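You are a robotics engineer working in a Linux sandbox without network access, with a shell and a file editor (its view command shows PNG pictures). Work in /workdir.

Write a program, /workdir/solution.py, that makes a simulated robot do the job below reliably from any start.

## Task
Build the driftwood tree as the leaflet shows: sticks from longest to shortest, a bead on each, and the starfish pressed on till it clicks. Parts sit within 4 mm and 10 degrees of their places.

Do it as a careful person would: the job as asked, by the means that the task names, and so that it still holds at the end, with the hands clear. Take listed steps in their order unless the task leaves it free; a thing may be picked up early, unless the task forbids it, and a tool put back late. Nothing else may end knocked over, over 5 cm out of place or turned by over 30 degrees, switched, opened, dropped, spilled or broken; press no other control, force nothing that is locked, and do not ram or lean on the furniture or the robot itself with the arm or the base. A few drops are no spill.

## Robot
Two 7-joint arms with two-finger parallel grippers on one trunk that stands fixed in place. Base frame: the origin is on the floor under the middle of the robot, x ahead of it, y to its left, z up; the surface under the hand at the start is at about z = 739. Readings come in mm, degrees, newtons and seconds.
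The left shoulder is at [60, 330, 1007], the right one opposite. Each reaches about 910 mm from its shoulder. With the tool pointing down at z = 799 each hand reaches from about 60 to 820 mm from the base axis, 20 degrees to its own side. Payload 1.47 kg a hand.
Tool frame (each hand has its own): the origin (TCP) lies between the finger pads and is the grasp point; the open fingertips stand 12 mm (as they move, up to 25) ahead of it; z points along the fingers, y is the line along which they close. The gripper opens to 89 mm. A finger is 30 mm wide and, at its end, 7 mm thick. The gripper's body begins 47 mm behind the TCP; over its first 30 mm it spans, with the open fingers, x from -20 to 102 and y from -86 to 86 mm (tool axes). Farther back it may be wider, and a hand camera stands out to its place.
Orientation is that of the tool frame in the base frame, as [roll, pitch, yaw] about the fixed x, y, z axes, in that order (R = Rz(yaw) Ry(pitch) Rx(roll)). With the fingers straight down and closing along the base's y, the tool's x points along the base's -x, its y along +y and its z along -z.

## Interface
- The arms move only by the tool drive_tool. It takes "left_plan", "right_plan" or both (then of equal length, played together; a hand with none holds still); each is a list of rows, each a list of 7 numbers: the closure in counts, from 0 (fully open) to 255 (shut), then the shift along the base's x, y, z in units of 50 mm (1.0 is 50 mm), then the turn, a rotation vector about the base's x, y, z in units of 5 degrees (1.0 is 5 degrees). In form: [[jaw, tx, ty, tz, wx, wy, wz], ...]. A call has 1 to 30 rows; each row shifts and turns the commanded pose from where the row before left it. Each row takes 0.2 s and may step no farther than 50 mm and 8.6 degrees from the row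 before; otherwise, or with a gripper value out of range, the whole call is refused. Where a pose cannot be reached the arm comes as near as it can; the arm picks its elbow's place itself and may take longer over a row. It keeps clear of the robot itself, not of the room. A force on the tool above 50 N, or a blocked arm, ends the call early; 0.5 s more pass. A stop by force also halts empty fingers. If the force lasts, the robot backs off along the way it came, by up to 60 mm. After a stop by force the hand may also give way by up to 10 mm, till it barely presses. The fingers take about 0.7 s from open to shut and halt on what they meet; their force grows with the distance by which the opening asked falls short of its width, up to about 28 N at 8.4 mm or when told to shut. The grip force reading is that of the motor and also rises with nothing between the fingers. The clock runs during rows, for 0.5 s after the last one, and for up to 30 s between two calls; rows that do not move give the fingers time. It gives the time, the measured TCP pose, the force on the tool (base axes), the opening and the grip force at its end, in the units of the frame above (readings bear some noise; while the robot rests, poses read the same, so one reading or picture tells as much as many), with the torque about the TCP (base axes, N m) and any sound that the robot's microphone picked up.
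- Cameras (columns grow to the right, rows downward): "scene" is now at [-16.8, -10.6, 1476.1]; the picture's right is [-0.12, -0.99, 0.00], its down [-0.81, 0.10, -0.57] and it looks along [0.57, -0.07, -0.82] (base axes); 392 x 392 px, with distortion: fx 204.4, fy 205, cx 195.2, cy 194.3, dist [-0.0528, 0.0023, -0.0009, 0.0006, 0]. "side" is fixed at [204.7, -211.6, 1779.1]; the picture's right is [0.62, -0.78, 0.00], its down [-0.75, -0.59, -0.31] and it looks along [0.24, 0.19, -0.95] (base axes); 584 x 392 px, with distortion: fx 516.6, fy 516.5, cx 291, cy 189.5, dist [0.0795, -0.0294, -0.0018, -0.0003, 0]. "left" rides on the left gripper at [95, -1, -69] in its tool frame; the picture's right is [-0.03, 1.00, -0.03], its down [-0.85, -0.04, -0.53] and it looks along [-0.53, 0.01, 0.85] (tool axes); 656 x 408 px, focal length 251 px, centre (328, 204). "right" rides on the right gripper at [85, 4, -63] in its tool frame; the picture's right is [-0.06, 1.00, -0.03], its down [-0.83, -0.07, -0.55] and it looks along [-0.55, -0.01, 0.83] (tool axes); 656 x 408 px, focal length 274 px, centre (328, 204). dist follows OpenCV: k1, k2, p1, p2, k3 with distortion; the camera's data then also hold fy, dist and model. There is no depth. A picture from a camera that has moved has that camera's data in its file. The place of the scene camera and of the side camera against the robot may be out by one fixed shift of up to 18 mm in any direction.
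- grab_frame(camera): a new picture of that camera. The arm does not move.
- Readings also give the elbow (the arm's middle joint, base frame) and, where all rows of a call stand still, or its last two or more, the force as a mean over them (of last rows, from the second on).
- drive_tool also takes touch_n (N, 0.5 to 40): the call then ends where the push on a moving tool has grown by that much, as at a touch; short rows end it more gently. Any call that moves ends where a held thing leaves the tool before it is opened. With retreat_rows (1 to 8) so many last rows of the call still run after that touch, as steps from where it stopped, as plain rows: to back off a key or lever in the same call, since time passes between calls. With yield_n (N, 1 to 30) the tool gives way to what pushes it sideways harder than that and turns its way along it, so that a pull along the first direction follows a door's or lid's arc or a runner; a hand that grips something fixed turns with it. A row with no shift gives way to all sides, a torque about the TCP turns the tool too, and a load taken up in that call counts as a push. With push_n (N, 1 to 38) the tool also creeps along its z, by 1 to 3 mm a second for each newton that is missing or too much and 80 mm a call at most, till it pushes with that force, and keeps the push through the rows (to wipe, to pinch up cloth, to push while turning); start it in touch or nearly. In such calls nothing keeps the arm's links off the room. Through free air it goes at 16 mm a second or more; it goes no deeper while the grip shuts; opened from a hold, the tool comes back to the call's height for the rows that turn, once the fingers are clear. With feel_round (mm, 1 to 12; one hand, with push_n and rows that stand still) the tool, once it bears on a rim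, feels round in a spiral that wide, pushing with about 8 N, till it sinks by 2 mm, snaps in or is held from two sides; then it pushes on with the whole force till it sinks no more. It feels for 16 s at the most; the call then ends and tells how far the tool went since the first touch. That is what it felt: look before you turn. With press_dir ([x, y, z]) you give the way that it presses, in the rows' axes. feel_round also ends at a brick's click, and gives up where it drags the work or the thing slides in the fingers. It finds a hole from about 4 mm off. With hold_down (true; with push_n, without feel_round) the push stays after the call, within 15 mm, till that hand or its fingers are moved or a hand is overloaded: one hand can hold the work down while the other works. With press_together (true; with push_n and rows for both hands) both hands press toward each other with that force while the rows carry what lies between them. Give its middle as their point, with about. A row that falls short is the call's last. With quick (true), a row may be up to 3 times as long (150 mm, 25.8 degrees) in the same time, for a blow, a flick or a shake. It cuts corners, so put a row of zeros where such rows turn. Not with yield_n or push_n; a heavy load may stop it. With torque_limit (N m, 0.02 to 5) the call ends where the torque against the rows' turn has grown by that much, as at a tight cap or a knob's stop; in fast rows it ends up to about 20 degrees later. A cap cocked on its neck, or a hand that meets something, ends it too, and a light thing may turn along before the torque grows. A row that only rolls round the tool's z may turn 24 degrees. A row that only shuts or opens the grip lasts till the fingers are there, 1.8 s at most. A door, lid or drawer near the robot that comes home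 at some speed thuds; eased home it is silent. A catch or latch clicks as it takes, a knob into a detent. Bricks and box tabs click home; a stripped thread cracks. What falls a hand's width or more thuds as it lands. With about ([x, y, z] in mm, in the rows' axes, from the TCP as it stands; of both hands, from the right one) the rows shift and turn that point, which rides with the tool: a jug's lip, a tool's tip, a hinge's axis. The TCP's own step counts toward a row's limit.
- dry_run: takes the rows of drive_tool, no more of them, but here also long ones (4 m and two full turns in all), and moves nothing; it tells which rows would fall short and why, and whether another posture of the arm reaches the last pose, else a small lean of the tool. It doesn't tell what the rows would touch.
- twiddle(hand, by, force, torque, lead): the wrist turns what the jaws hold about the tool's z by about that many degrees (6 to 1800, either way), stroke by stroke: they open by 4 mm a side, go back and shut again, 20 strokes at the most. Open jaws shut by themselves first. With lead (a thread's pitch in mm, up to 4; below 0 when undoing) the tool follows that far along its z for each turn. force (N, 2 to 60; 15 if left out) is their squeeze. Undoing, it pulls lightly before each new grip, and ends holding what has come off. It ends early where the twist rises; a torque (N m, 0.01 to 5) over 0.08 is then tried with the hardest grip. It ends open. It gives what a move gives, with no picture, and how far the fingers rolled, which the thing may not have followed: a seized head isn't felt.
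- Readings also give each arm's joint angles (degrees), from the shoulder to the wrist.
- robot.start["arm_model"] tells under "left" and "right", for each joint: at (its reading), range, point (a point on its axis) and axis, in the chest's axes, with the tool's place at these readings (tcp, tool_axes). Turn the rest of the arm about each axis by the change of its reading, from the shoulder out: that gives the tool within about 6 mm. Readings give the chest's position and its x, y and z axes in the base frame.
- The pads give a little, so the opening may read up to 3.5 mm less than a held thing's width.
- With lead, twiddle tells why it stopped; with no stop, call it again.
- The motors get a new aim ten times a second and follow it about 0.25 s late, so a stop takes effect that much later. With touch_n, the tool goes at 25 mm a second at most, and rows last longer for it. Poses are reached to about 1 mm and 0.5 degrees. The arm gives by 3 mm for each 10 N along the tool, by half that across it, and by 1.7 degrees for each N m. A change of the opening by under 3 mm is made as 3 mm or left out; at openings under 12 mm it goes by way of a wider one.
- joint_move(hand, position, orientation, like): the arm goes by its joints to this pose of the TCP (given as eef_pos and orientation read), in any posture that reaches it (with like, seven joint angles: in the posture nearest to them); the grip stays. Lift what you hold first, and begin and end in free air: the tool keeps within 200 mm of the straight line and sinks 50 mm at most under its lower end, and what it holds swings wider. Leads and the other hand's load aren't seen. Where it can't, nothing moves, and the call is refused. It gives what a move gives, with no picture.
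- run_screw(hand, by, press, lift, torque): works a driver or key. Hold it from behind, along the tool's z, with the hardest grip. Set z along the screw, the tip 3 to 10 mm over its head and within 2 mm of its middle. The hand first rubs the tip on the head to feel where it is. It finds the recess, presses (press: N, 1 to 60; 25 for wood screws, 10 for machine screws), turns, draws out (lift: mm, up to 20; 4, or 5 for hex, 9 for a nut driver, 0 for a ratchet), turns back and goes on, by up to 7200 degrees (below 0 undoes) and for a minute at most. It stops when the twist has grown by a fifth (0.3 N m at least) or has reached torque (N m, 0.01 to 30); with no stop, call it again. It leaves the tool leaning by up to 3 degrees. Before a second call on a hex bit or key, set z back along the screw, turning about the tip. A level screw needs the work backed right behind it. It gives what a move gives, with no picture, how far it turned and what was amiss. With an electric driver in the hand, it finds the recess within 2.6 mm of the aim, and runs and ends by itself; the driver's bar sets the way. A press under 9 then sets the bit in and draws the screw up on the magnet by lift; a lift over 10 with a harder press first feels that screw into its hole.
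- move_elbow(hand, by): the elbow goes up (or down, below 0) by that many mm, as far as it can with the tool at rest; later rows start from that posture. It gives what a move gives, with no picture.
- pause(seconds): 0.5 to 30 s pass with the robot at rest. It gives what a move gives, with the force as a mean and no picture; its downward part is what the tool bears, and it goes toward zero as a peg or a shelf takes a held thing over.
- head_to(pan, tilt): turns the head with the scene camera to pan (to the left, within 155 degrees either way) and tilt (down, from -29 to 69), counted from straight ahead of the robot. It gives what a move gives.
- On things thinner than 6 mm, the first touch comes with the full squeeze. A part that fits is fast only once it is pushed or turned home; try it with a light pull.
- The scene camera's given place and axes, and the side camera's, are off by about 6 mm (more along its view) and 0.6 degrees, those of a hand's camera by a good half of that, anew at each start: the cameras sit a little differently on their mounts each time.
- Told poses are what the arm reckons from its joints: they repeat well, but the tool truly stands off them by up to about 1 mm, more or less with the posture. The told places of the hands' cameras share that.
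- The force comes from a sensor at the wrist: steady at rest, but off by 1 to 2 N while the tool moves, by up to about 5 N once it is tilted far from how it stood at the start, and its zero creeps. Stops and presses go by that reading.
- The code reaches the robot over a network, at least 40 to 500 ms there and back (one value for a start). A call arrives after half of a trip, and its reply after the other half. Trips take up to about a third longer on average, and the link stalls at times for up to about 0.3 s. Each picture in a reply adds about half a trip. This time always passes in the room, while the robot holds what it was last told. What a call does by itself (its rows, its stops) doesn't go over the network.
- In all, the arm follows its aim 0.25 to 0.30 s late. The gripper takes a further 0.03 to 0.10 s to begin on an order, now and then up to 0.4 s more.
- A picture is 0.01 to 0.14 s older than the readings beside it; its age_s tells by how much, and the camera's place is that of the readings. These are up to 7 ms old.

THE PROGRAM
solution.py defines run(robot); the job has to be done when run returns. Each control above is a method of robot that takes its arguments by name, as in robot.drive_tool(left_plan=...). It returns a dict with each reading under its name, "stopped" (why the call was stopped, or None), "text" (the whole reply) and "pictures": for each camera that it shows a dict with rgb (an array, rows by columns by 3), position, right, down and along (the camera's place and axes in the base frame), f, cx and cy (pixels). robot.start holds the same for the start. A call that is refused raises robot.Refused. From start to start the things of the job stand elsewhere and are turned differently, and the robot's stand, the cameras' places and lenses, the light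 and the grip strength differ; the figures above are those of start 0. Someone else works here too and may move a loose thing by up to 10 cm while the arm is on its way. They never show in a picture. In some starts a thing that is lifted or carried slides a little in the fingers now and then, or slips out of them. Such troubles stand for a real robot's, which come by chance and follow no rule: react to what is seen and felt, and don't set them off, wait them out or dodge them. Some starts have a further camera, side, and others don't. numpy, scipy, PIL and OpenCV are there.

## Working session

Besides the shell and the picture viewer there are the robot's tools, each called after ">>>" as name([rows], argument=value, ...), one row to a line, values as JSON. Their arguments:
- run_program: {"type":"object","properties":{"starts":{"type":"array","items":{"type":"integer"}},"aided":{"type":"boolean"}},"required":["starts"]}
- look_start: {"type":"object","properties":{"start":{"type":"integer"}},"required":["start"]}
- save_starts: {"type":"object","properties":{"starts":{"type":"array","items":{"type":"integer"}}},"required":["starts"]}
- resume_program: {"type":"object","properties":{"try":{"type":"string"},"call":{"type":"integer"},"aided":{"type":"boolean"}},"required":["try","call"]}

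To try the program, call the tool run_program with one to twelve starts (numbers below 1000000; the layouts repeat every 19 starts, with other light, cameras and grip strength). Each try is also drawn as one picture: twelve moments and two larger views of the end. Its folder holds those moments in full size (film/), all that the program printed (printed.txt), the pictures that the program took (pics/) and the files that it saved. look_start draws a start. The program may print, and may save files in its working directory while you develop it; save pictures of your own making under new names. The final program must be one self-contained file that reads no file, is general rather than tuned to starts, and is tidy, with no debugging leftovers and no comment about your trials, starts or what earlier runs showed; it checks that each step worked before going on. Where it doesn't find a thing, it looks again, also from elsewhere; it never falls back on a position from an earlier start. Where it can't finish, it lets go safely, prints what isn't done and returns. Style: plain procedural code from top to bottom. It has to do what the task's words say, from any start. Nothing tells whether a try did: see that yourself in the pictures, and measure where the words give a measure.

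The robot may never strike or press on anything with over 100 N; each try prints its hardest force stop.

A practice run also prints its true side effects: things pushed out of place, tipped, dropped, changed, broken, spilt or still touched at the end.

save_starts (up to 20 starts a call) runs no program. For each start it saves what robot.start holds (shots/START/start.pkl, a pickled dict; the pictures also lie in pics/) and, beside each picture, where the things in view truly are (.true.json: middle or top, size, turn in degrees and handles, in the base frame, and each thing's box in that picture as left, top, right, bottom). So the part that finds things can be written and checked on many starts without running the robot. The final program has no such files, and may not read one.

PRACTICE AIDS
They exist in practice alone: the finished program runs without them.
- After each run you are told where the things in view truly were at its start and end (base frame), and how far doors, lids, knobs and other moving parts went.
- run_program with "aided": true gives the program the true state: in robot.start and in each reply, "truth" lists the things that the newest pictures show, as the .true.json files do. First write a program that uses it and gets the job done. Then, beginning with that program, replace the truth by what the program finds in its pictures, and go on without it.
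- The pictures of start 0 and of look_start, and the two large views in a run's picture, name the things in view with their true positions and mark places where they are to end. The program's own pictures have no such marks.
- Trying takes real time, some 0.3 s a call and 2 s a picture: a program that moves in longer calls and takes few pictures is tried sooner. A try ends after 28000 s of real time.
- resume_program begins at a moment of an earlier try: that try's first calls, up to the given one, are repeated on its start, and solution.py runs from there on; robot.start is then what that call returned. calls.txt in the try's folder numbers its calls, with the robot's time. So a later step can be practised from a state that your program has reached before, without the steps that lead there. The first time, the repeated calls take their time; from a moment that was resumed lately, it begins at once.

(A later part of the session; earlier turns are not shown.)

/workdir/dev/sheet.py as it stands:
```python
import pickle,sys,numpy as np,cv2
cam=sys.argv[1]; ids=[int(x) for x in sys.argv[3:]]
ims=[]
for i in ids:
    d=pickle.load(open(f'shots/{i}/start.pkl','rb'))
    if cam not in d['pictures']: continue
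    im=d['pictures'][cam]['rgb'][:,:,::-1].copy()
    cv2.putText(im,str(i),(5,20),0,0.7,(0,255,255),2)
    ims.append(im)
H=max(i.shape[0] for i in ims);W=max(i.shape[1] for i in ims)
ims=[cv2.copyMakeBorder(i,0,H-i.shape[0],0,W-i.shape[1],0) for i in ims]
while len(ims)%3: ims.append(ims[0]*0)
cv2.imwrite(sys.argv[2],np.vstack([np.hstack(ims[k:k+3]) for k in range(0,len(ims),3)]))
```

View /workdir/view/scene0.png

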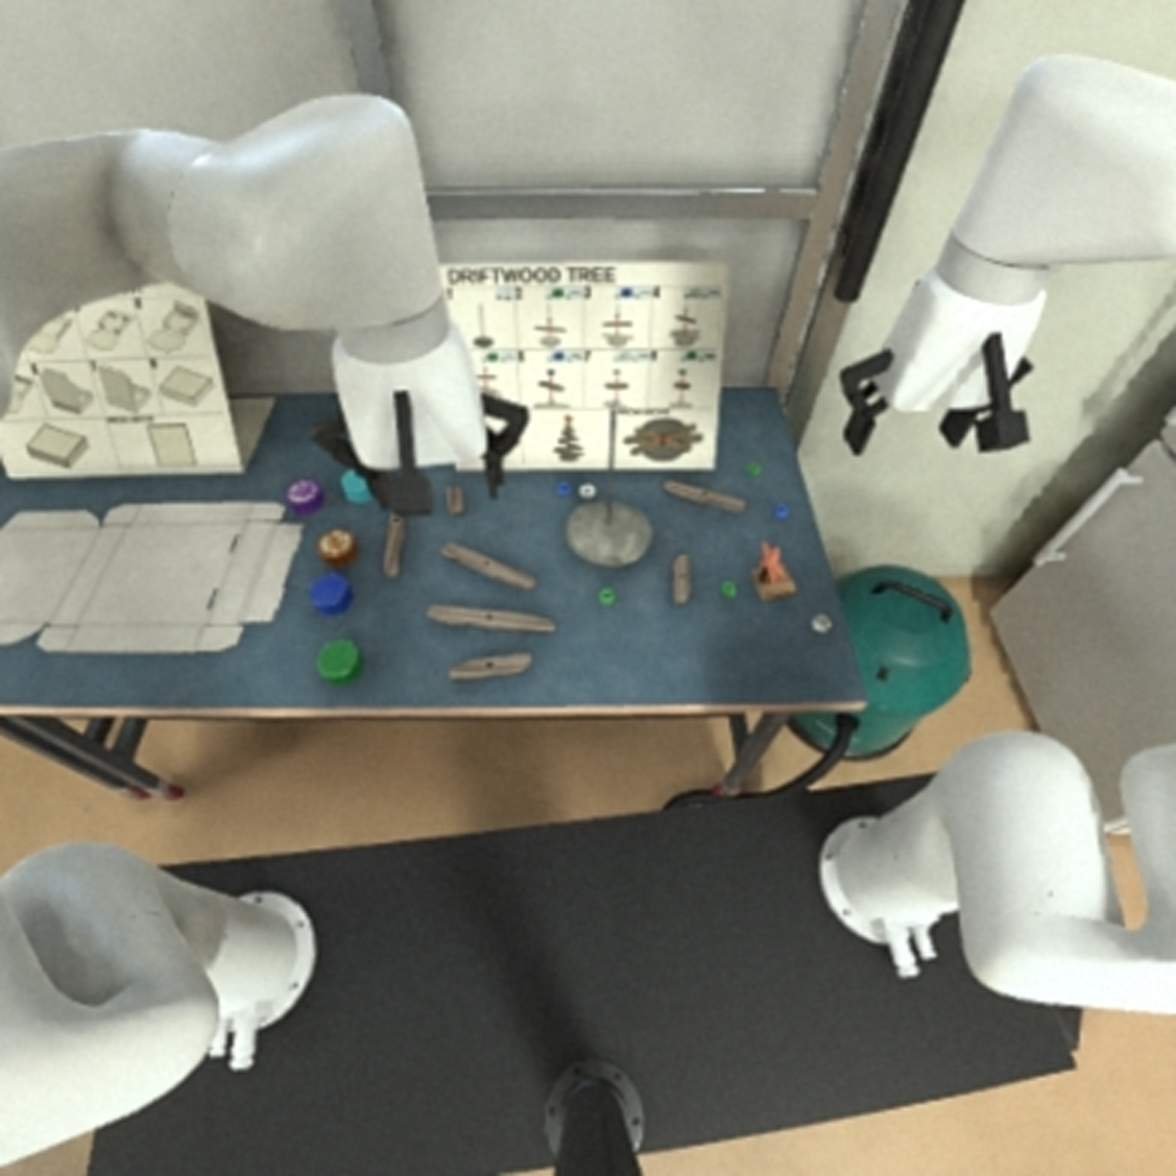

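View /workdir/view/side0.png

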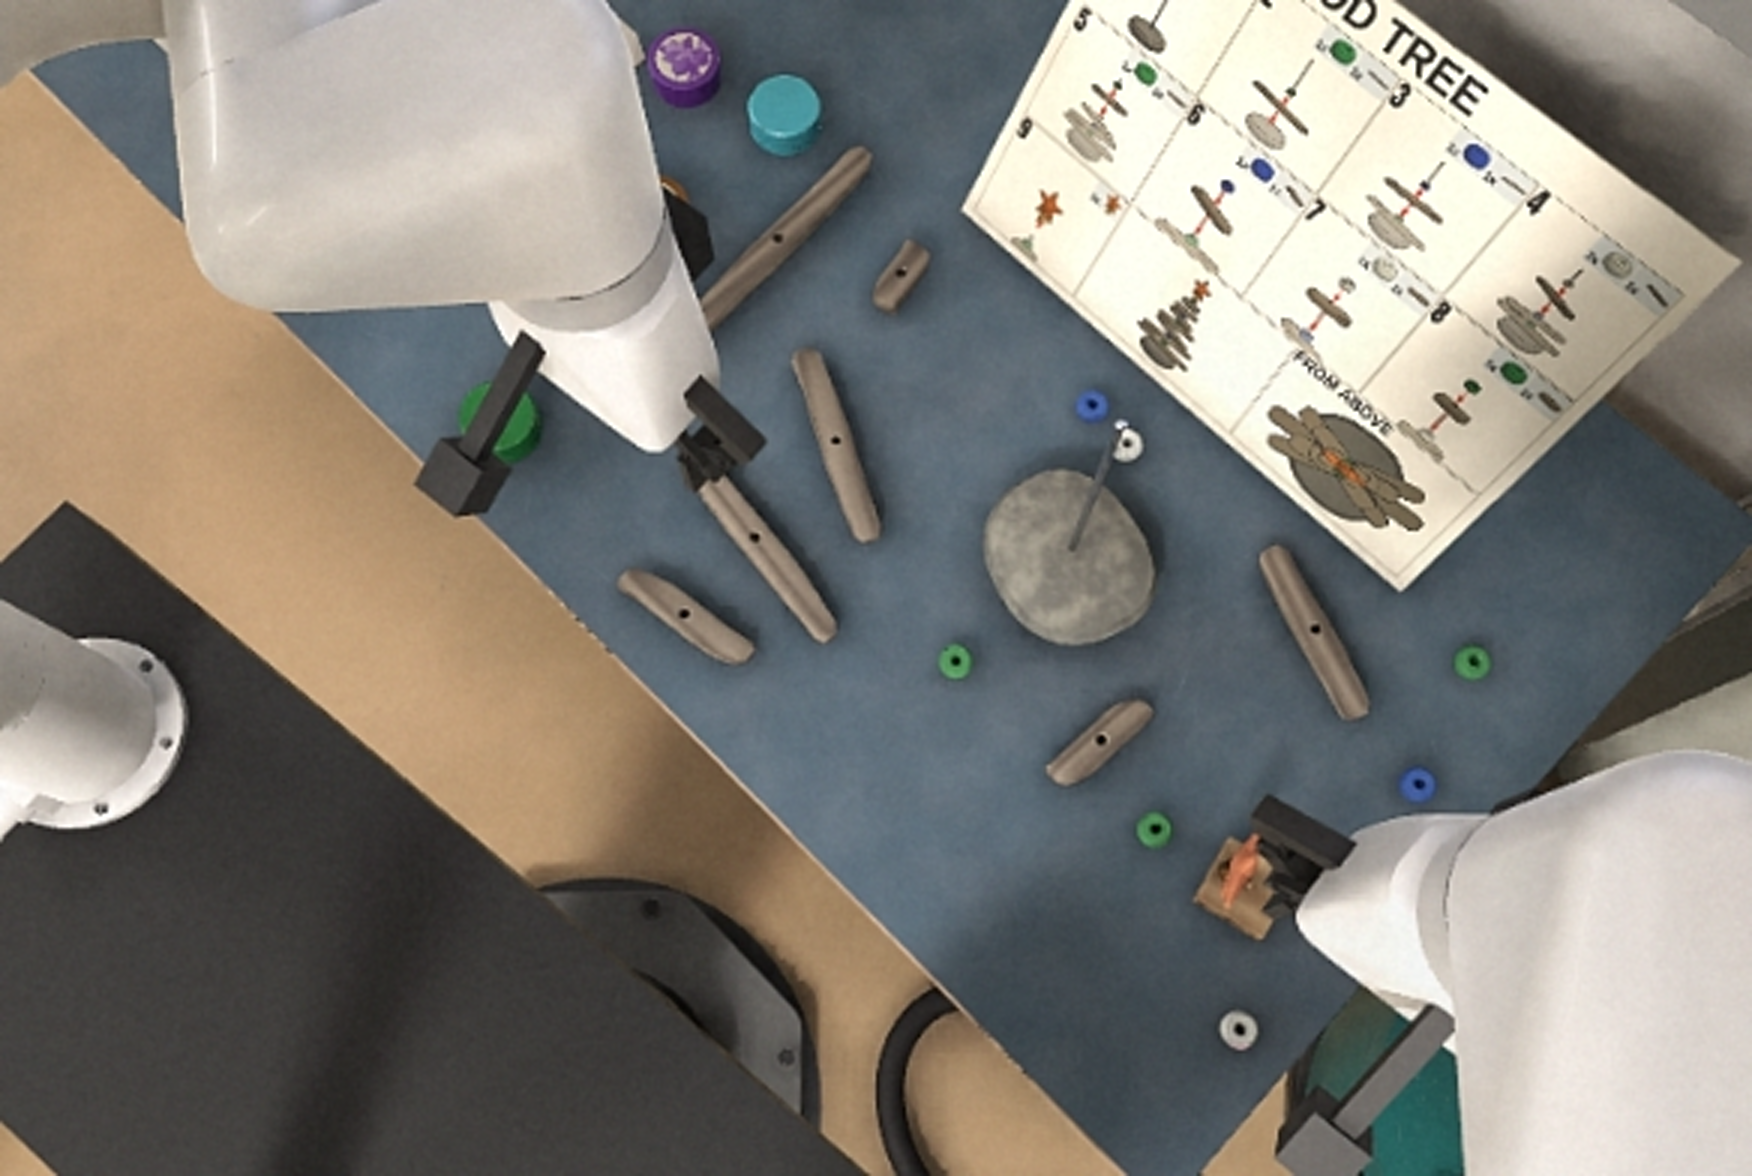

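>>> save_starts(starts=[9,10,11,12,13,14,15,16,17,18,19,20,38,57])

```text
shots/9: start.pkl, pics/000_scene.true.json, pics/000_right.true.json, pics/000_left.true.json, pics/000_side.true.json
shots/10: start.pkl, pics/000_scene.true.json, pics/000_right.true.json, pics/000_left.true.json, pics/000_side.true.json
shots/11: start.pkl, pics/000_scene.true.json, pics/000_right.true.json, pics/000_left.true.json, pics/000_side.true.json
shots/12: start.pkl, pics/000_scene.true.json, pics/000_right.true.json, pics/000_left.true.json, pics/000_side.true.json
shots/13: start.pkl, pics/000_scene.true.json, pics/000_right.true.json, pics/000_left.true.json, pics/000_side.true.json
shots/14: start.pkl, pics/000_scene.true.json, pics/000_right.true.json, pics/000_left.true.json, pics/000_side.true.json
shots/15: start.pkl, pics/000_scene.true.json, pics/000_right.true.json, pics/000_left.true.json, pics/000_side.true.json
shots/16: start.pkl, pics/000_scene.true.json, pics/000_right.true.json, pics/000_left.true.json, pics/000_side.true.json
shots/17: start.pkl, pics/000_scene.true.json, pics/000_right.true.json, pics/000_left.true.json, pics/000_side.true.json
shots/18: start.pkl, pics/000_scene.true.json, pics/000_right.true.json, pics/000_left.true.json, pics/000_side.true.json
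shots/19: start.pkl, pics/000_scene.true.json, pics/000_right.true.json, pics/000_left.true.json, pics/000_side.true.json
shots/20: start.pkl, pics/000_scene.true.json, pics/000_right.true.json, pics/000_left.true.json, pics/000_side.true.json
shots/38: start.pkl, pics/000_scene.true.json, pics/000_right.true.json, pics/000_left.true.json, pics/000_side.true.json
shots/57: start.pkl, pics/000_scene.true.json, pics/000_right.true.json, pics/000_left.true.json, pics/000_side.true.json
```

```bash
cd /workdir; cat > dev/util.py <<'E'
import json,glob,pickle,numpy as np,cv2
def truth(i):
    T={}
    for f in glob.glob(f'/workdir/shots/{i}/pics/*.true.json'):
        for t in json.load(open(f))['things']:
            T[(t['name'],tuple(t['centre']))]=t
    return sorted(T.values(),key=lambda t:(t['name'],-t['size'][0]))
def start(i): return pickle.load(open(f'/workdir/shots/{i}/start.pkl','rb'))
def ray(p,u,v):
    K=np.array([[p['f'],0,p['cx']],[0,p.get('fy',p['f']),p['cy']],[0,0,1.]])
    x,y=cv2.undistortPoints(np.array([[[u,v]]],float),K,np.array(p.get('dist',[0]*5),float))[0,0]
    d=np.array(p['along'])+x*np.array(p['right'])+y*np.array(p['down'])
    return np.array(p['position']),d/np.linalg.norm(d)
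def tri(rs):
    A=sum(np.eye(3)-np.outer(d,d) for o,d in rs);b=sum((np.eye(3)-np.outer(d,d))@o for o,d in rs)
    return np.linalg.solve(A,b)
E
cat > dev/t1.py <<'E'
from util import *
d=start(0);P=d['pictures']
for a,b in [((714,468),(1402,590)),((727,263),(1740,262)),((457,468),(962,208))]:
    print(tri([ray(P['scene'],a[0]/3,a[1]/3),ray(P['side'],b[0]/3,b[1]/3)]))
for i in list(range(21))+[38,57]:
    T=truth(i); d=start(i)
    b=[t for t in T if 'base' in t['name']][0]
    s=[t for t in T if 'star' in t['name']]
    S=np.array([t['centre'] for t in T if 'stick' in t['name']]);B=np.array([t['centre'] for t in T if 'bead' in t['name']])
    print(i,'base',b['centre'][:2],b['size'],b['yaw'],b['foot_top_z'],'star',[(x['centre'][:2],x['yaw']) for x in s],len(S),S.min(0)[:2],S.max(0)[:2],len(B),B.min(0)[:2],B.max(0)[:2],d['head pan, tilt'],max(t['tilt'] for t in T),[p['f'] for p in d['pictures'].values()])
E
cd dev; python3 t1.py; cd ..; python3 dev/sheet.py side view/side.png 9 10 11 12 13 14 15 16 17 18 19 38
```

```text
[ 663.86125184 -299.57795385  783.12031084]
[ 807.39072976 -314.17475514 1038.44704303]
[714.30951283 107.15221547 782.98816737]
0 base [559.0, -106.0] [126.0, 108.0, 247.0] -113.0 [739.0, 986.0] star [([452.0, -313.0], 10.0)] 7 [ 364. -266.] [660. 208.] 7 [ 377. -377.] [671. -50.] [-7.1, 54.9] 0 [204.4, 274.4, 251.0, 516.6]
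1 base [490.0, 5.0] [126.0, 109.0, 248.0] 171.0 [736.0, 984.0] star [([538.0, -243.0], -56.0)] 7 [ 298. -167.] [596. 277.] 7 [ 297. -233.] [609. -26.] [6.9, 55.3] 0 [169.6, 249.0, 247.5, 362.3]
2 base [541.0, 76.0] [127.0, 110.0, 250.0] -90.0 [740.0, 990.0] star [([535.0, -91.0], 58.0)] 7 [ 332. -142.] [666. 268.] 7 [ 315. -265.] [504.  95.] [7.5, 46.7] 0 [213.5, 244.9, 242.1, 470.9]
3 base [485.0, 62.0] [127.0, 109.0, 249.0] -79.0 [743.0, 992.0] star [([519.0, -195.0], -157.0)] 7 [ 298. -144.] [581. 293.] 7 [ 245. -167.] [431. 107.] [7.8, 54.5] 0 [196.3, 270.6, 304.1, 475.8]
4 base [428.0, -10.0] [123.0, 106.0, 241.0] -16.0 [747.0, 988.0] star [([502.0, -228.0], 18.0)] 7 [ 287. -174.] [575. 335.] 7 [ 263. -252.] [396. 177.] [5.6, 56.4] 0 [174.6, 247.0, 303.3, 518.4]
5 base [545.0, 29.0] [142.0, 122.0, 279.0] -78.0 [748.0, 1026.0] star [([556.0, -182.0], -164.0)] 7 [347. -69.] [660. 347.] 7 [ 328. -220.] [496. 100.] [0.7, 56.0] 0 [181.1, 287.9, 258.0, 421.3]
6 base [483.0, 0.0] [126.0, 109.0, 248.0] -122.0 [735.0, 984.0] star [([577.0, -250.0], 19.0)] 7 [ 332. -163.] [594. 280.] 7 [ 305. -282.] [461. 139.] [1.2, 53.9] 0 [224.2, 271.9, 267.0, 478.3]
7 base [535.0, 101.0] [123.0, 106.0, 242.0] -86.0 [731.0, 973.0] star [([577.0, -114.0], -121.0)] 7 [356. -96.] [649. 369.] 7 [ 312. -146.] [484. 224.] [9.1, 54.4] 0 [206.2, 280.6, 251.3, 499.1]
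8 base [462.0, 175.0] [129.0, 111.0, 253.0] -160.0 [731.0, 984.0] star [([500.0, -91.0], 31.0)] 7 [267. -22.] [587. 428.] 7 [323. -96.] [734. 173.] [16.4, 54.5] 0 [200.9, 271.1, 267.3, 453.8]
9 base [467.0, 77.0] [141.0, 122.0, 278.0] -110.0 [737.0, 1015.0] star [([483.0, -133.0], -80.0)] 7 [308. -65.] [617. 362.] 7 [ 330. -208.] [474.  30.] [16.1, 50.6] 0 [182.1, 298.1, 293.2, 523.1]
10 base [517.0, -43.0] [140.0, 120.0, 275.0] -106.0 [736.0, 1010.0] star [([511.0, -245.0], 171.0)] 7 [ 308. -185.] [622. 252.] 7 [ 333. -256.] [611.   7.] [-4.1, 52.8] 0 [218.4, 272.3, 272.0, 490.0]
11 base [620.0, 84.0] [138.0, 119.0, 271.0] -69.0 [744.0, 1015.0] star [([594.0, -189.0], 64.0)] 7 [ 442. -164.] [721. 305.] 7 [ 392. -204.] [705. 111.] [-0.5, 48.3] 0 [155.3, 274.4, 302.5, 435.0]
12 base [524.0, -56.0] [132.0, 113.0, 259.0] -115.0 [733.0, 992.0] star [([463.0, -188.0], 38.0)] 7 [ 383. -287.] [796. 214.] 7 [ 333. -158.] [649. 111.] [-6.9, 49.9] 0 [184.8, 283.4, 278.3, 409.5]
13 base [532.0, -32.0] [134.0, 116.0, 264.0] -80.0 [730.0, 994.0] star [([514.0, -312.0], -155.0)] 7 [ 331. -243.] [660. 191.] 7 [ 303. -301.] [655.   6.] [-2.9, 52.8] 0 [176.9, 297.5, 296.6, 383.5]
14 base [404.0, 60.0] [124.0, 107.0, 244.0] 111.0 [744.0, 989.0] star [([450.0, -99.0], 159.0)] 7 [ 342. -160.] [720. 328.] 7 [ 316. -225.] [574. -10.] [4.5, 55.7] 0 [205.1, 272.1, 272.5, 523.1]
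15 base [424.0, -20.0] [132.0, 114.0, 260.0] 17.0 [747.0, 1007.0] star [([644.0, -283.0], -98.0)] 7 [ 254. -228.] [556. 231.] 7 [ 286. -312.] [550.  -9.] [-3.5, 57.0] 0 [165.6, 241.4, 254.2, 523.1]
16 base [513.0, -99.0] [124.0, 106.0, 243.0] 69.0 [739.0, 982.0] star [([496.0, -306.0], -102.0)] 7 [ 306. -290.] [613. 115.] 7 [ 296. -420.] [616. -36.] [-5.9, 54.0] 0 [186.0, 281.2, 297.0, 471.1]
17 base [502.0, 77.0] [136.0, 117.0, 267.0] -106.0 [746.0, 1013.0] star [([482.0, -110.0], 105.0)] 7 [ 369. -132.] [653. 313.] 7 [ 304. -133.] [609. 157.] [6.2, 53.1] 0 [177.7, 247.7, 259.1, 510.3]
18 base [523.0, 59.0] [135.0, 116.0, 265.0] -69.0 [738.0, 1003.0] star [([553.0, -181.0], 34.0)] 7 [ 414. -218.] [713. 333.] 7 [ 326. -141.] [609. 307.] [5.7, 51.9] 0 [187.6, 296.9, 241.1, 528.3]
19 base [559.0, -106.0] [126.0, 108.0, 247.0] -113.0 [739.0, 986.0] star [([452.0, -313.0], 10.0)] 7 [ 364. -266.] [660. 208.] 7 [ 377. -377.] [671. -50.] [-3.2, 53.3] 0 [201.1, 292.4, 303.4, 513.7]
20 base [490.0, 5.0] [126.0, 109.0, 248.0] 171.0 [736.0, 984.0] star [([538.0, -243.0], -56.0)] 7 [ 298. -168.] [596. 277.] 7 [ 297. -233.] [609. -26.] [4.6, 55.3] 0 [220.1, 276.8, 246.6, 424.1]
38 base [559.0, -106.0] [126.0, 108.0, 247.0] -113.0 [739.0, 986.0] star [([452.0, -313.0], 10.0)] 7 [ 364. -266.] [660. 208.] 7 [ 377. -377.] [671. -50.] [-13.5, 55.1] 0 [225.8, 283.7, 299.6, 491.3]
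57 base [559.0, -106.0] [126.0, 108.0, 247.0] -113.0 [739.0, 986.0] star [([452.0, -313.0], 10.0)] 7 [ 364. -266.] [660. 208.] 7 [ 377. -377.] [671. -50.] [-10.4, 51.4] 0 [169.8, 255.4, 250.5, 489.7]
```

View /workdir/view/side.png

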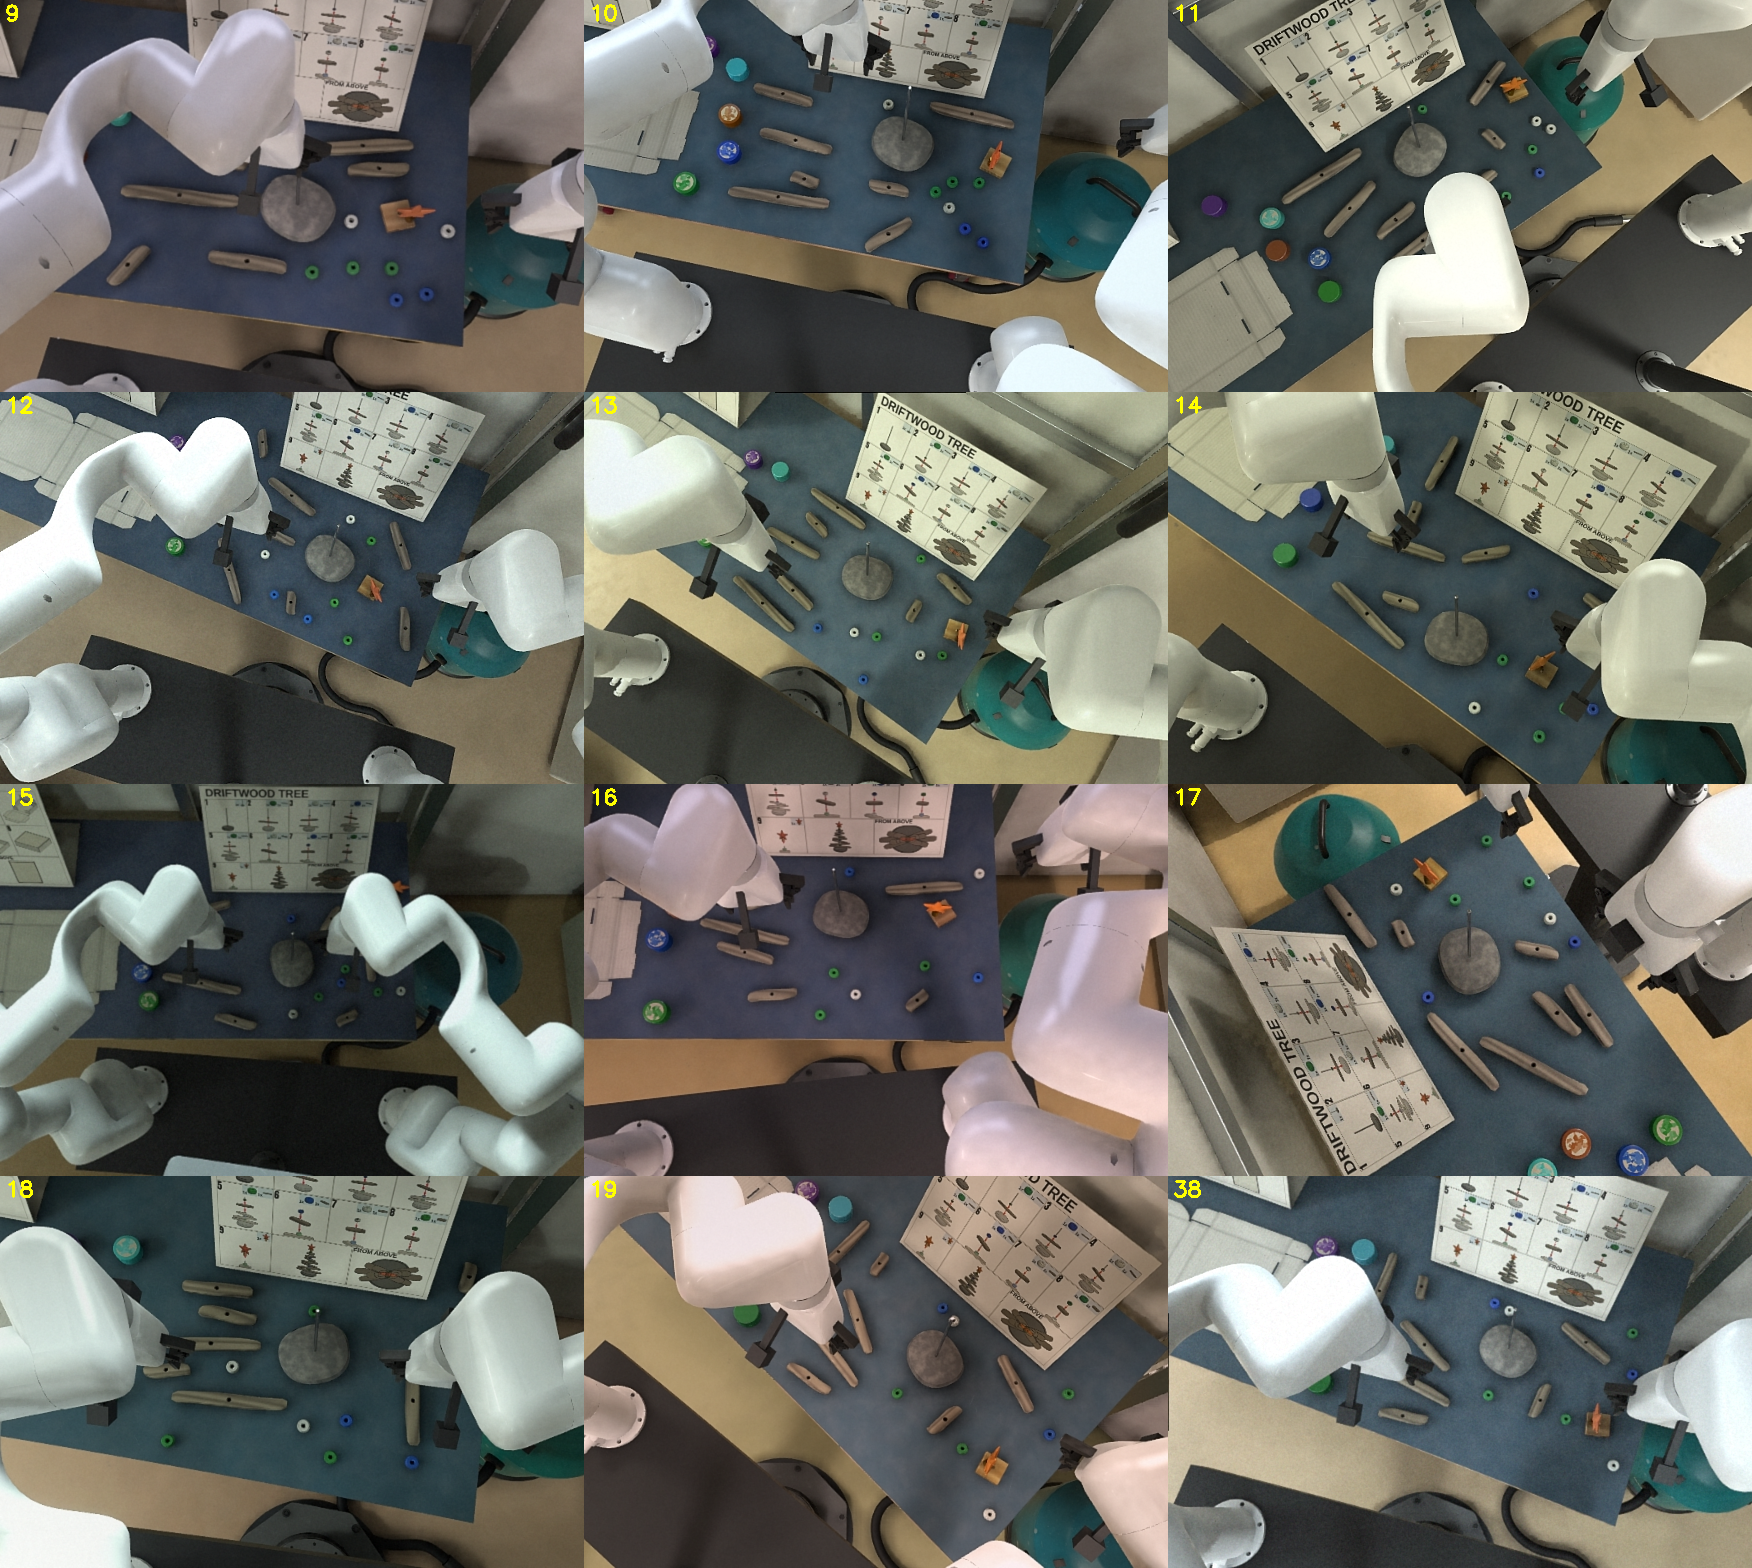

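```bash
cd /workdir; cat > dev/lib0.py <<'E'
import numpy as np, cv2, pickle, time
from scipy.spatial.transform import Rotation as Rot
S={}
def note(r):
    S['r']=r; return r
def pose(h):
    r=S['r']; return np.array(r[h+'_eef_pos'],float), Rot.from_euler('xyz',r[h+'_orientation'],degrees=True).as_matrix()
def Rz(a): return Rot.from_euler('z',a,degrees=True).as_matrix()
def Ry(a): return Rot.from_euler('y',a,degrees=True).as_matrix()
def down(yaw=0,pitch=0): return Rz(yaw)@Ry(-pitch)@np.diag([-1.,1,-1])
def move(robot,h,p,R=None,jaw=None,step=40,**kw):
    if jaw is not None: S[h]=jaw
    jaw=S.get(h,0)
    p0,R0=pose(h)
    if R is None:R=R0
    d=np.array(p,float)-p0; w=Rot.from_matrix(R@R0.T).as_rotvec(degrees=True)
    n=int(max(1,np.ceil(np.linalg.norm(d)/step),np.ceil(np.linalg.norm(w)/8)))
    rows=[[jaw,*(d/n/50),*(w/n/5)]]*n
    rows=[[float(x) for x in r] for r in rows]
    while rows:
        r=note(robot.drive_tool(**{h+'_plan':rows[:30]},**kw)); rows=rows[30:]
        if r['stopped']: print('STOP',r['stopped']);break
    print(h,np.round(p,1),'->',r[h+'_eef_pos'],r[h+'_orientation'],r[h+'_joint angles'],r[h+'_contact_force'],r['time_s'],list(r['pictures']))
    return r
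def snap(robot,c,name):
    r=robot.grab_frame(camera=c)
    pickle.dump((r,S['r']),open(name+'.pkl','wb'))
    return r
E
cat dev/lib0.py > solution.py; cat >> solution.py <<'E'
def run(robot):
    note(robot.start)
    r=move(robot,'left',[380,350,1100],down()); print(r['text']); print(r.keys())
    move(robot,'right',[450,-250,1100],down(-7,0))
    move(robot,'right',[600,-110,1130],down(-7,35)); r=snap(robot,'right','a0'); print(r['text'],r.keys())
    move(robot,'right',[690,-110,1090],down(-7,40)); snap(robot,'right','a1')
    move(robot,'right',[720,-10,1090],down(-7,50)); snap(robot,'right','a2')
    move(robot,'right',[700,-230,1090],down(-7,50)); snap(robot,'right','a3')
    move(robot,'right',[660,-240,1050],down(-7,40))
    move(robot,'right',[680,-240,900],down(-7,40)); snap(robot,'right','a4')
    move(robot,'right',[620,-240,1080],down(-7,0))
    move(robot,'right',[630,-106,1050],down(0,-10)); snap(robot,'right','a5')
    move(robot,'right',[559,-106,1020],down(0,0)); snap(robot,'right','a6')
    move(robot,'right',[452,-313,1020],down(0,0))
    move(robot,'right',[452,-313,860],down(10,0)); snap(robot,'right','a7')
    move(robot,'right',[452,-330,860],down(100,20)); snap(robot,'right','a8')
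    move(robot,'right',[452,-370,810],down(100,40)); snap(robot,'right','a9')
    move(robot,'right',[452,-370,900],down(100,0))
    print(robot.dry_run(right_plan=[[0,0,0,0,0,0,30]]))
    print(robot.dry_run(right_plan=[[0,10,0,0,0,0,-30]]))
E
```

```text
(no output)
```

>>> run_program(starts=[0], aided=true)

```text
start 0: the program ran to its end; ended at 38 s after 28 calls; force stops 0; side effects: none; picture: runs/004_start0/film.png
truly, at the start (base frame, mm): stone tree base middle [559.0, -106.0, 862.0], turned -113.0 degrees; driftwood stick middle [625.0, 208.0, 747.0], turned -4.0 degrees; sea glass bead middle [446.0, -260.0, 745.0], turned -138.0 degrees; driftwood stick middle [437.0, 72.0, 747.0], turned -103.0 degrees; sea glass bead middle [578.0, -377.0, 745.0], turned -44.0 degrees; driftwood stick middle [528.0, 74.0, 747.0], turned -124.0 degrees; sea glass bead middle [377.0, -373.0, 745.0], turned -166.0 degrees; driftwood stick middle [622.0, -266.0, 747.0], turned -116.0 degrees; sea glass bead middle [455.0, -89.0, 745.0], turned 159.0 degrees; driftwood stick middle [364.0, 75.0, 747.0], turned -90.0 degrees; sea glass bead middle [665.0, -50.0, 745.0], turned -161.0 degrees; driftwood stick middle [470.0, -198.0, 747.0], turned 171.0 degrees; sea glass bead middle [656.0, -87.0, 745.0], turned 90.0 degrees; driftwood stick middle [660.0, 120.0, 747.0], turned 4.0 degrees; sea glass bead middle [671.0, -361.0, 745.0], turned 53.0 degrees; starfish topper middle [452.0, -313.0, 788.0], turned 10.0 degrees
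truly, at the end (base frame, mm): stone tree base middle [559.0, -106.0, 862.0], turned -113.0 degrees; driftwood stick middle [625.0, 208.0, 747.0], turned -4.0 degrees; sea glass bead middle [446.0, -260.0, 745.0], turned -138.0 degrees; driftwood stick middle [437.0, 72.0, 747.0], turned -103.0 degrees; sea glass bead middle [578.0, -377.0, 745.0], turned -44.0 degrees; driftwood stick middle [528.0, 74.0, 747.0], turned -124.0 degrees; sea glass bead middle [377.0, -373.0, 745.0], turned -166.0 degrees; driftwood stick middle [622.0, -266.0, 747.0], turned -116.0 degrees; sea glass bead middle [455.0, -89.0, 745.0], turned 159.0 degrees; driftwood stick middle [364.0, 75.0, 747.0], turned -90.0 degrees; sea glass bead middle [665.0, -50.0, 745.0], turned -161.0 degrees; driftwood stick middle [470.0, -198.0, 747.0], turned 171.0 degrees; sea glass bead middle [656.0, -87.0, 745.0], turned 90.0 degrees; driftwood stick middle [660.0, 120.0, 747.0], turned 4.0 degrees; sea glass bead middle [671.0, -361.0, 745.0], turned 53.0 degrees; starfish topper middle [452.0, -313.0, 788.0], turned 10.0 degrees
'row 1 (row 1: joint 1 at its end (1 is at the shoulder); short by 141.0 mm and 41.0 degrees; no clear posture reaches the last pose from here)', 'truth': [{'name': 'stone tree base', 'centre': [559.0, -106.0, 862.0], 'size': [126.0, 108.0, 247.0], 'yaw': -113.0, 'tilt': 0, 'foot_top_z': [739.0, 986.0]}, {'name': 'driftwood stick', 'centre': [625.0, 208.0, 747.0], 'size': [200.0, 27.0, 16.0], 'yaw': -4.0, 'tilt': 0, 'foot_top_z': [739.0, 755.0]}, {'name': 'sea glass bead', 'centre': [446.0, -260.0, 745.0], 'size': [21.0, 21.0, 11.0], 'yaw': -138.0, 'tilt': 0, 'foot_top_z': [739.0, 750.0]}, {'name': 'driftwood stick', 'centre': [437.0, 72.0, 747.0], 'size': [176.0, 25.0,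 16.0], 'yaw': -103.0, 'tilt': 0, 'foot_top_z': [739.0, 755.0]}, {'name': 'sea glass bead', 'centre': [578.0, -377.0, 745.0], 'size': [21.0, 21.0, 11.0], 'yaw': -44.0, 'tilt': 0, 'foot_top_z': [739.0, 750.0]}, {'name': 'driftwood stick', 'centre': [528.0, 74.0, 747.0], 'size': [152.0, 25.0, 16.0], 'yaw': -124.0, 'tilt': 0, 'foot_top_z': [739.0, 755.0]}, {'name': 'sea glass bead', 'centre': [377.0, -373.0, 745.0], 'size': [21.0, 21.0, 11.0], 'yaw': -166.0, 'tilt': 0, 'foot_top_z': [739.0, 750.0]}, {'name': 'driftwood stick', 'centre': [622.0, -266.0, 747.0], 'size': [129.0, 24.0, 16.0], 'yaw': -116.0, 'tilt': 0, 'foot_top_z': [739.0, 755.0]}, {'name': 'sea glass bead', 'centre': [455.0, -89.0, 745.0], 'size': [21.0, 21.0, 11.0], 'yaw': 159.0, 'tilt': 0, 'foot_top_z': [739.0, 750.0]}, {'name': 'driftwood stick', 'centre': [364.0, 75.0, 747.0], 'size': [105.0, 27.0, 16.0], 'yaw': -90.0, 'tilt': 0, 'foot_top_z': [739.0, 755.0]}, {'name': 'sea glass bead', 'centre': [665.0, -50.0, 745.0], 'size': [21.0, 21.0, 11.0], 'yaw': -161.0, 'tilt': 0, 'foot_top_z': [739.0, 750.0]}, {'name': 'driftwood stick', 'centre': [470.0, -198.0, 747.0], 'size': [81.0, 25.0, 16.0], 'yaw': 171.0, 'tilt': 0, 'foot_top_z': [739.0, 755.0]}, {'name': 'sea glass bead', 'centre': [656.0, -87.0, 745.0], 'size': [21.0, 21.0, 11.0], 'yaw': 90.0, 'tilt': 0, 'foot_top_z': [739.0, 750.0]}, {'name': 'driftwood stick', 'centre': [660.0, 120.0, 747.0], 'size': [57.0, 27.0, 16.0], 'yaw': 4.0, 'tilt': 0, 'foot_top_z': [739.0, 755.0]}, {'name': 'sea glass bead', 'centre': [671.0, -361.0, 745.0], 'size': [21.0, 21.0, 11.0], 'yaw': 53.0, 'tilt': 0, 'foot_top_z': [739.0, 750.0]}, {'name': 'starfish topper', 'centre': [452.0, -313.0, 788.0], 'size': [61.0, 15.0, 71.0], 'yaw': 10.0, 'tilt': 0, 'foot_top_z': [752.0, 824.0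]}], 'pictures': {}}
```

```bash
cd /workdir; ls -R runs/004_start0 | head -70; cut -c1-400 runs/004_start0/printed.txt; cat runs/004_start0/calls.txt | cut -c1-150 | head -8
```

```text
runs/004_start0:
a0.pkl
a1.pkl
a2.pkl
a3.pkl
a4.pkl
a5.pkl
a6.pkl
a7.pkl
a8.pkl
a9.pkl
calls.txt
film
film.png
pics
printed.txt
solution.py

runs/004_start0/film:
00_0s.png
01_6s.png
02_6s.png
03_12s.png
04_18s.png
05_18s.png
06_23s.png
07_23s.png
08_30s.png
09_35s.png
10_35s.png
11_38s.png

runs/004_start0/pics:
000_left.json
000_left.png
000_right.json
000_right.png
000_scene.json
000_scene.png
000_side.json
000_side.png
005_right.json
005_right.png
007_right.json
007_right.png
009_right.json
009_right.png
012_right.json
012_right.png
016_right.json
016_right.png
019_right.json
019_right.png
022_right.json
022_right.png
026_right.json
026_right.png
028_right.json
028_right.png
030_right.json
030_right.png
left [ 380  350 1100] -> [379.5, 350.6, 1099.6] [-179.8, 0.0, 179.9] [36.1, -35.6, -27.4, 122.6, -15.3, 89.8, -166.8] [0.0, 0.0, 0.0] 2.2 []
time_s: 2.2
left_eef_pos: [379.5, 350.6, 1099.6]
left_orientation: [-179.8, 0.0, 179.9]
left_contact_force: [0.0, 0.0, 0.0]
left_moment: [0.02, 0.0, -0.01]
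left_gripper_width: 88.8
left_grip_force: 0.0
left_joint angles: [36.1, -35.6, -27.4, 122.6, -15.3, 89.8, -166.8]
left_elbow: [-33.0, 428.0, 1272.1]
right_eef_pos: [387.2, -352.5, 1073.5]
right_orientation: [-180.0, 0.0, -180.0]
right_contact_force: [-0.1, -0.5, -0.1]
right_moment: [0.07, -0.01, 0.0]
right_gripper_width: 88.8
right_grip_force: 0.0
right_joint angles: [72.0, -54.3, -45.7, 123.7, -36.0, 98.5, -145.0]
right_elbow: [29.1, -548.1, 1208.0]
left joints allow a turn about the tool's z of: [70.0, -360.0]
chest position: [0.0, 0.1, 1006.8]
chest axes: [[1.0, 0.0, 0.0], [0.0, 1.0, 0.0001], [0.0, -0.0001, 1.0]]
head pan, tilt: [-7.1, 54.9]
dict_keys(['stopped', 'text', 'time_s', 'left_eef_pos', 'left_orientation', 'left_contact_force', 'left_moment', 'left_gripper_width', 'left_grip_force', 'left_joint angles', 'left_elbow', 'right_eef_pos', 'right_orientation', 'right_contact_force', 'right_moment', 'right_gripper_width', 'right_grip_force', 'right_joint angles', 'right_elbow', "left joints allow a turn about the tool's z of", 'che
right [ 450 -250 1100] -> [450.0, -249.7, 1100.4] [-179.7, 0.0, 172.8] [87.2, -33.8, -54.6, 109.1, -27.2, 92.1, -136.0] [0.3, -0.1, 0.2] 4.0 []
right [ 600 -110 1130] -> [599.9, -109.7, 1129.7] [179.9, 35.0, 173.3] [99.9, -3.8, -69.7, 103.6, -30.0, 51.7, -130.7] [0.1, 0.9, 0.2] 6.3 []
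taken dict_keys(['stopped', 'text', 'taken', 'truth', 'pictures'])
right [ 690 -110 1090] -> [690.2, -110.3, 1089.1] [-179.9, 39.8, 173.3] [74.7, 22.6, -60.2, 96.5, 1.5, 35.9, -151.2] [0.3, 0.9, -0.2] 8.6 []
right [ 720  -10 1090] -> [719.5, -9.9, 1090.8] [179.5, 50.3, 172.4] [74.4, 37.9, -59.1, 84.5, 2.7, 31.2, -140.2] [0.2, 0.8, 0.4] 11.2 []
right [ 700 -230 1090] -> [700.1, -230.8, 1090.1] [-179.8, 50.0, 173.1] [79.5, 14.9, -73.2, 113.7, -5.5, 14.0, -155.0] [0.5, 0.4, 0.7] 14.1 []
right [ 660 -240 1050] -> [660.0, -238.9, 1049.7] [-179.8, 39.9, 173.1] [88.5, 7.4, -80.0, 118.3, -11.7, 22.6, -152.6] [0.0, 0.2, 0.2] 16.2 []
right [ 680 -240  900] -> [680.6, -240.2, 900.4] [179.9, 39.8, 173.2] [44.4, 22.6, -36.7, 123.2, -6.0, 0.5, -152.9] [-0.1, 0.8, 0.0] 17.9 []
right [ 620 -240 1080] -> [620.1, -241.1, 1079.9] [-179.8, 0.5, 172.9] [29.6, 20.2, -27.0, 74.5, 8.8, 86.9, -169.2] [0.1, -0.2, -0.4] 20.4 []
right [ 630 -106 1050] -> [627.5, -105.4, 1048.5] [-179.9, -10.2, -180.0] [21.5, 50.0, -5.4, 27.7, 7.7, 112.0, -160.0] [-0.1, -0.1, -0.6] 22.7 []
right [ 559 -106 1020] -> [561.0, -106.2, 1021.8] [179.9, 0.0, 179.8] [29.7, 14.0, -6.5, 90.5, 1.8, 75.5, -157.0] [-0.1, -0.2, 0.4] 25.1 []
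right [ 452 -313 1020] -> [452.1, -313.4, 1020.0] [179.8, 0.0, 179.8] [22.4, -17.4, -17.8, 125.0, -5.3, 71.6, -172.7] [0.0, 0.0, 0.3] 27.9 []
right [ 452 -313  860] -> [452.4, -313.1, 859.9] [179.9, -0.3, -169.8] [68.9, -12.1, -66.2, 141.3, -15.6, 45.1, -175.8] [-0.3, 0.1, 0.1] 30.0 []
right [ 452 -330  860] -> [451.7, -317.7, 858.8] [175.9, 8.5, -131.6] [100.8, -116.0, -65.9, 136.8, -88.2, 116.1, -175.4] [-0.6, 0.2, -0.3] 33.0 []
right [ 452 -370  810] -> [451.8, -318.1, 859.8] [175.9, 8.3, -131.8] [100.9, -115.6, -65.8, 136.6, -87.9, 116.1, -175.1] [0.0, 0.0, 0.3] 34.7 []
right [ 452 -370  900] -> [450.8, -318.0, 861.0] [175.9, 8.3, -131.3] [100.9, -115.5, -65.7, 136.7, -87.6, 116.1, -175.5] [-0.1, 0.0, 0.0] 36.5 []
{'stopped': None, 'text': 'right hand would fall short: row 1 (row 1: joint 2, 7 at its end (1 is at the shoulder); short by 1.0 mm and 150.0 degrees; another posture of the arm reaches the last pose)', 'right hand would fall short': 'row 1 (row 1: joint 2, 7 at its end (1 is at the shoulder); short by 1.0 mm and 150.0 degrees; another posture of the arm reaches the last pose)', 'truth': [{'name':
{'stopped': None, 'text': 'right hand would fall short: row 1 (row 1: joint 1 at its end (1 is at the shoulder); short by 141.0 mm and 41.0 degrees; no clear posture reaches the last pose from here)', 'right hand would fall short': 'row 1 (row 1: joint 1 at its end (1 is at the shoulder); short by 141.0 mm and 41.0 degrees; no clear posture reaches the last pose from here)', 'truth': [{'name': 'st
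1 2.2 s drive_tool
2 4.0 s drive_tool
3 6.3 s drive_tool
4 6.7 s grab_frame
5 8.6 s drive_tool
6 9.0 s grab_frame
7 11.2 s drive_tool
8 11.7 s grab_frame
```

View /workdir/runs/004_start0/film.png

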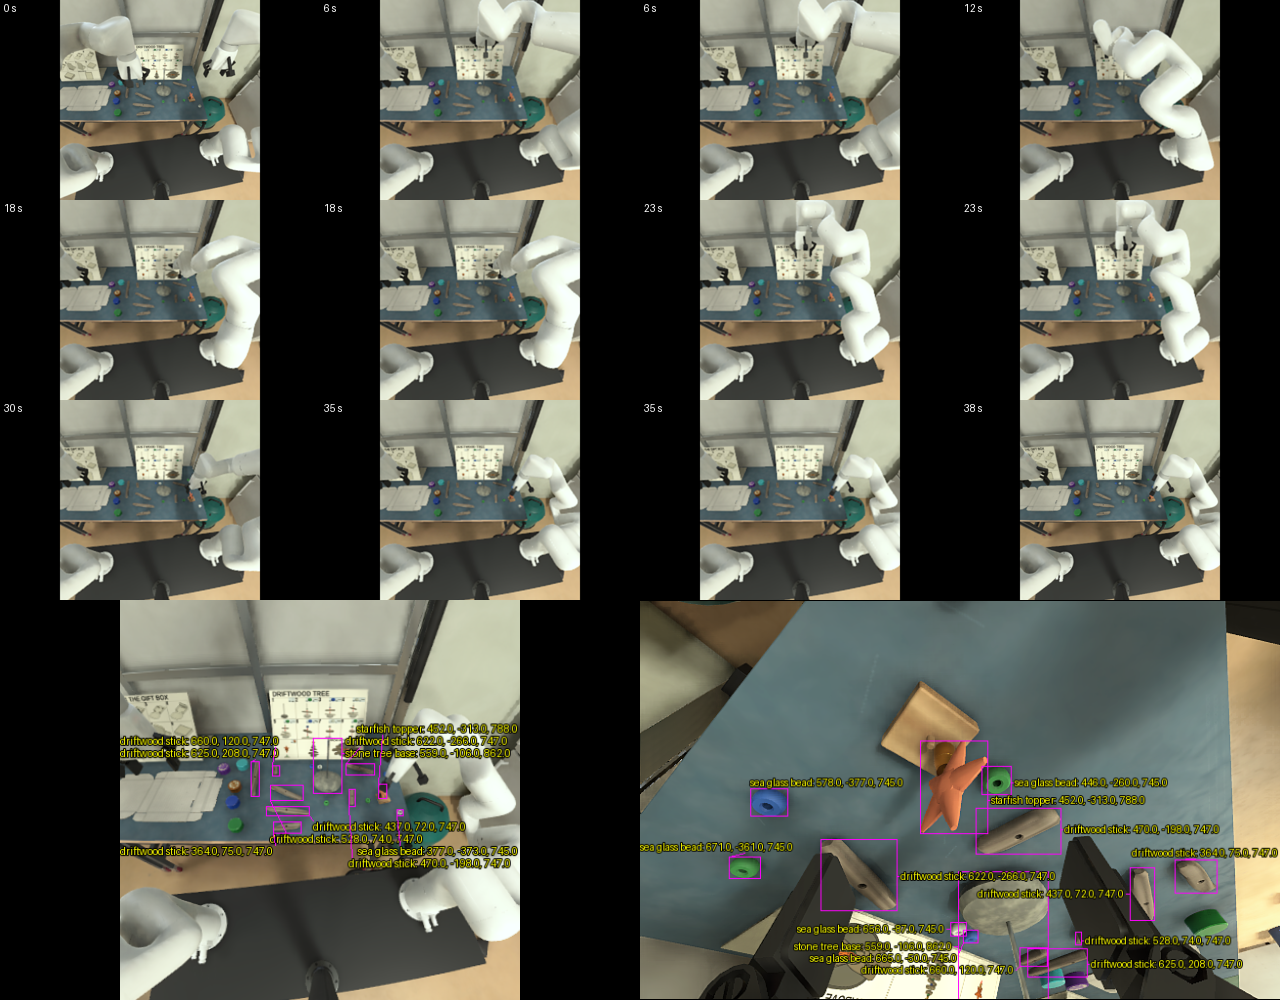

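```bash
cd /workdir; cat > dev/show.py <<'E'
import pickle,sys,numpy as np,cv2
out=sys.argv[1]; sc=float(sys.argv[2]); nc=int(sys.argv[3]); ims=[]
for f in sys.argv[4:]:
    if f.endswith('pkl'):
        r=pickle.load(open(f,'rb'))[0]; im=list(r['pictures'].values())[0]['rgb'][::-1,::-1,::-1].copy()
    else: im=cv2.imread(f)
    im=cv2.resize(im,None,fx=sc,fy=sc,interpolation=cv2.INTER_CUBIC if sc>=1 else cv2.INTER_AREA)
    cv2.putText(im,f.split('/')[-1],(5,15),0,0.5,(0,255,255),1);ims.append(im)
H=max(i.shape[0] for i in ims);W=max(i.shape[1] for i in ims)
ims=[cv2.copyMakeBorder(i,0,H-i.shape[0],0,W-i.shape[1],0) for i in ims]
while len(ims)%nc: ims.append(ims[0]*0)
cv2.imwrite(out,np.vstack([np.hstack(ims[k:k+nc]) for k in range(0,len(ims),nc)]))
E
R=runs/004_start0; python3 dev/show.py view/a.png 1.5 2 $R/a[0134].pkl;  python3 dev/show.py view/b.png 1.3 2 $R/a[5678].pkl
```

```text
(no output)
```

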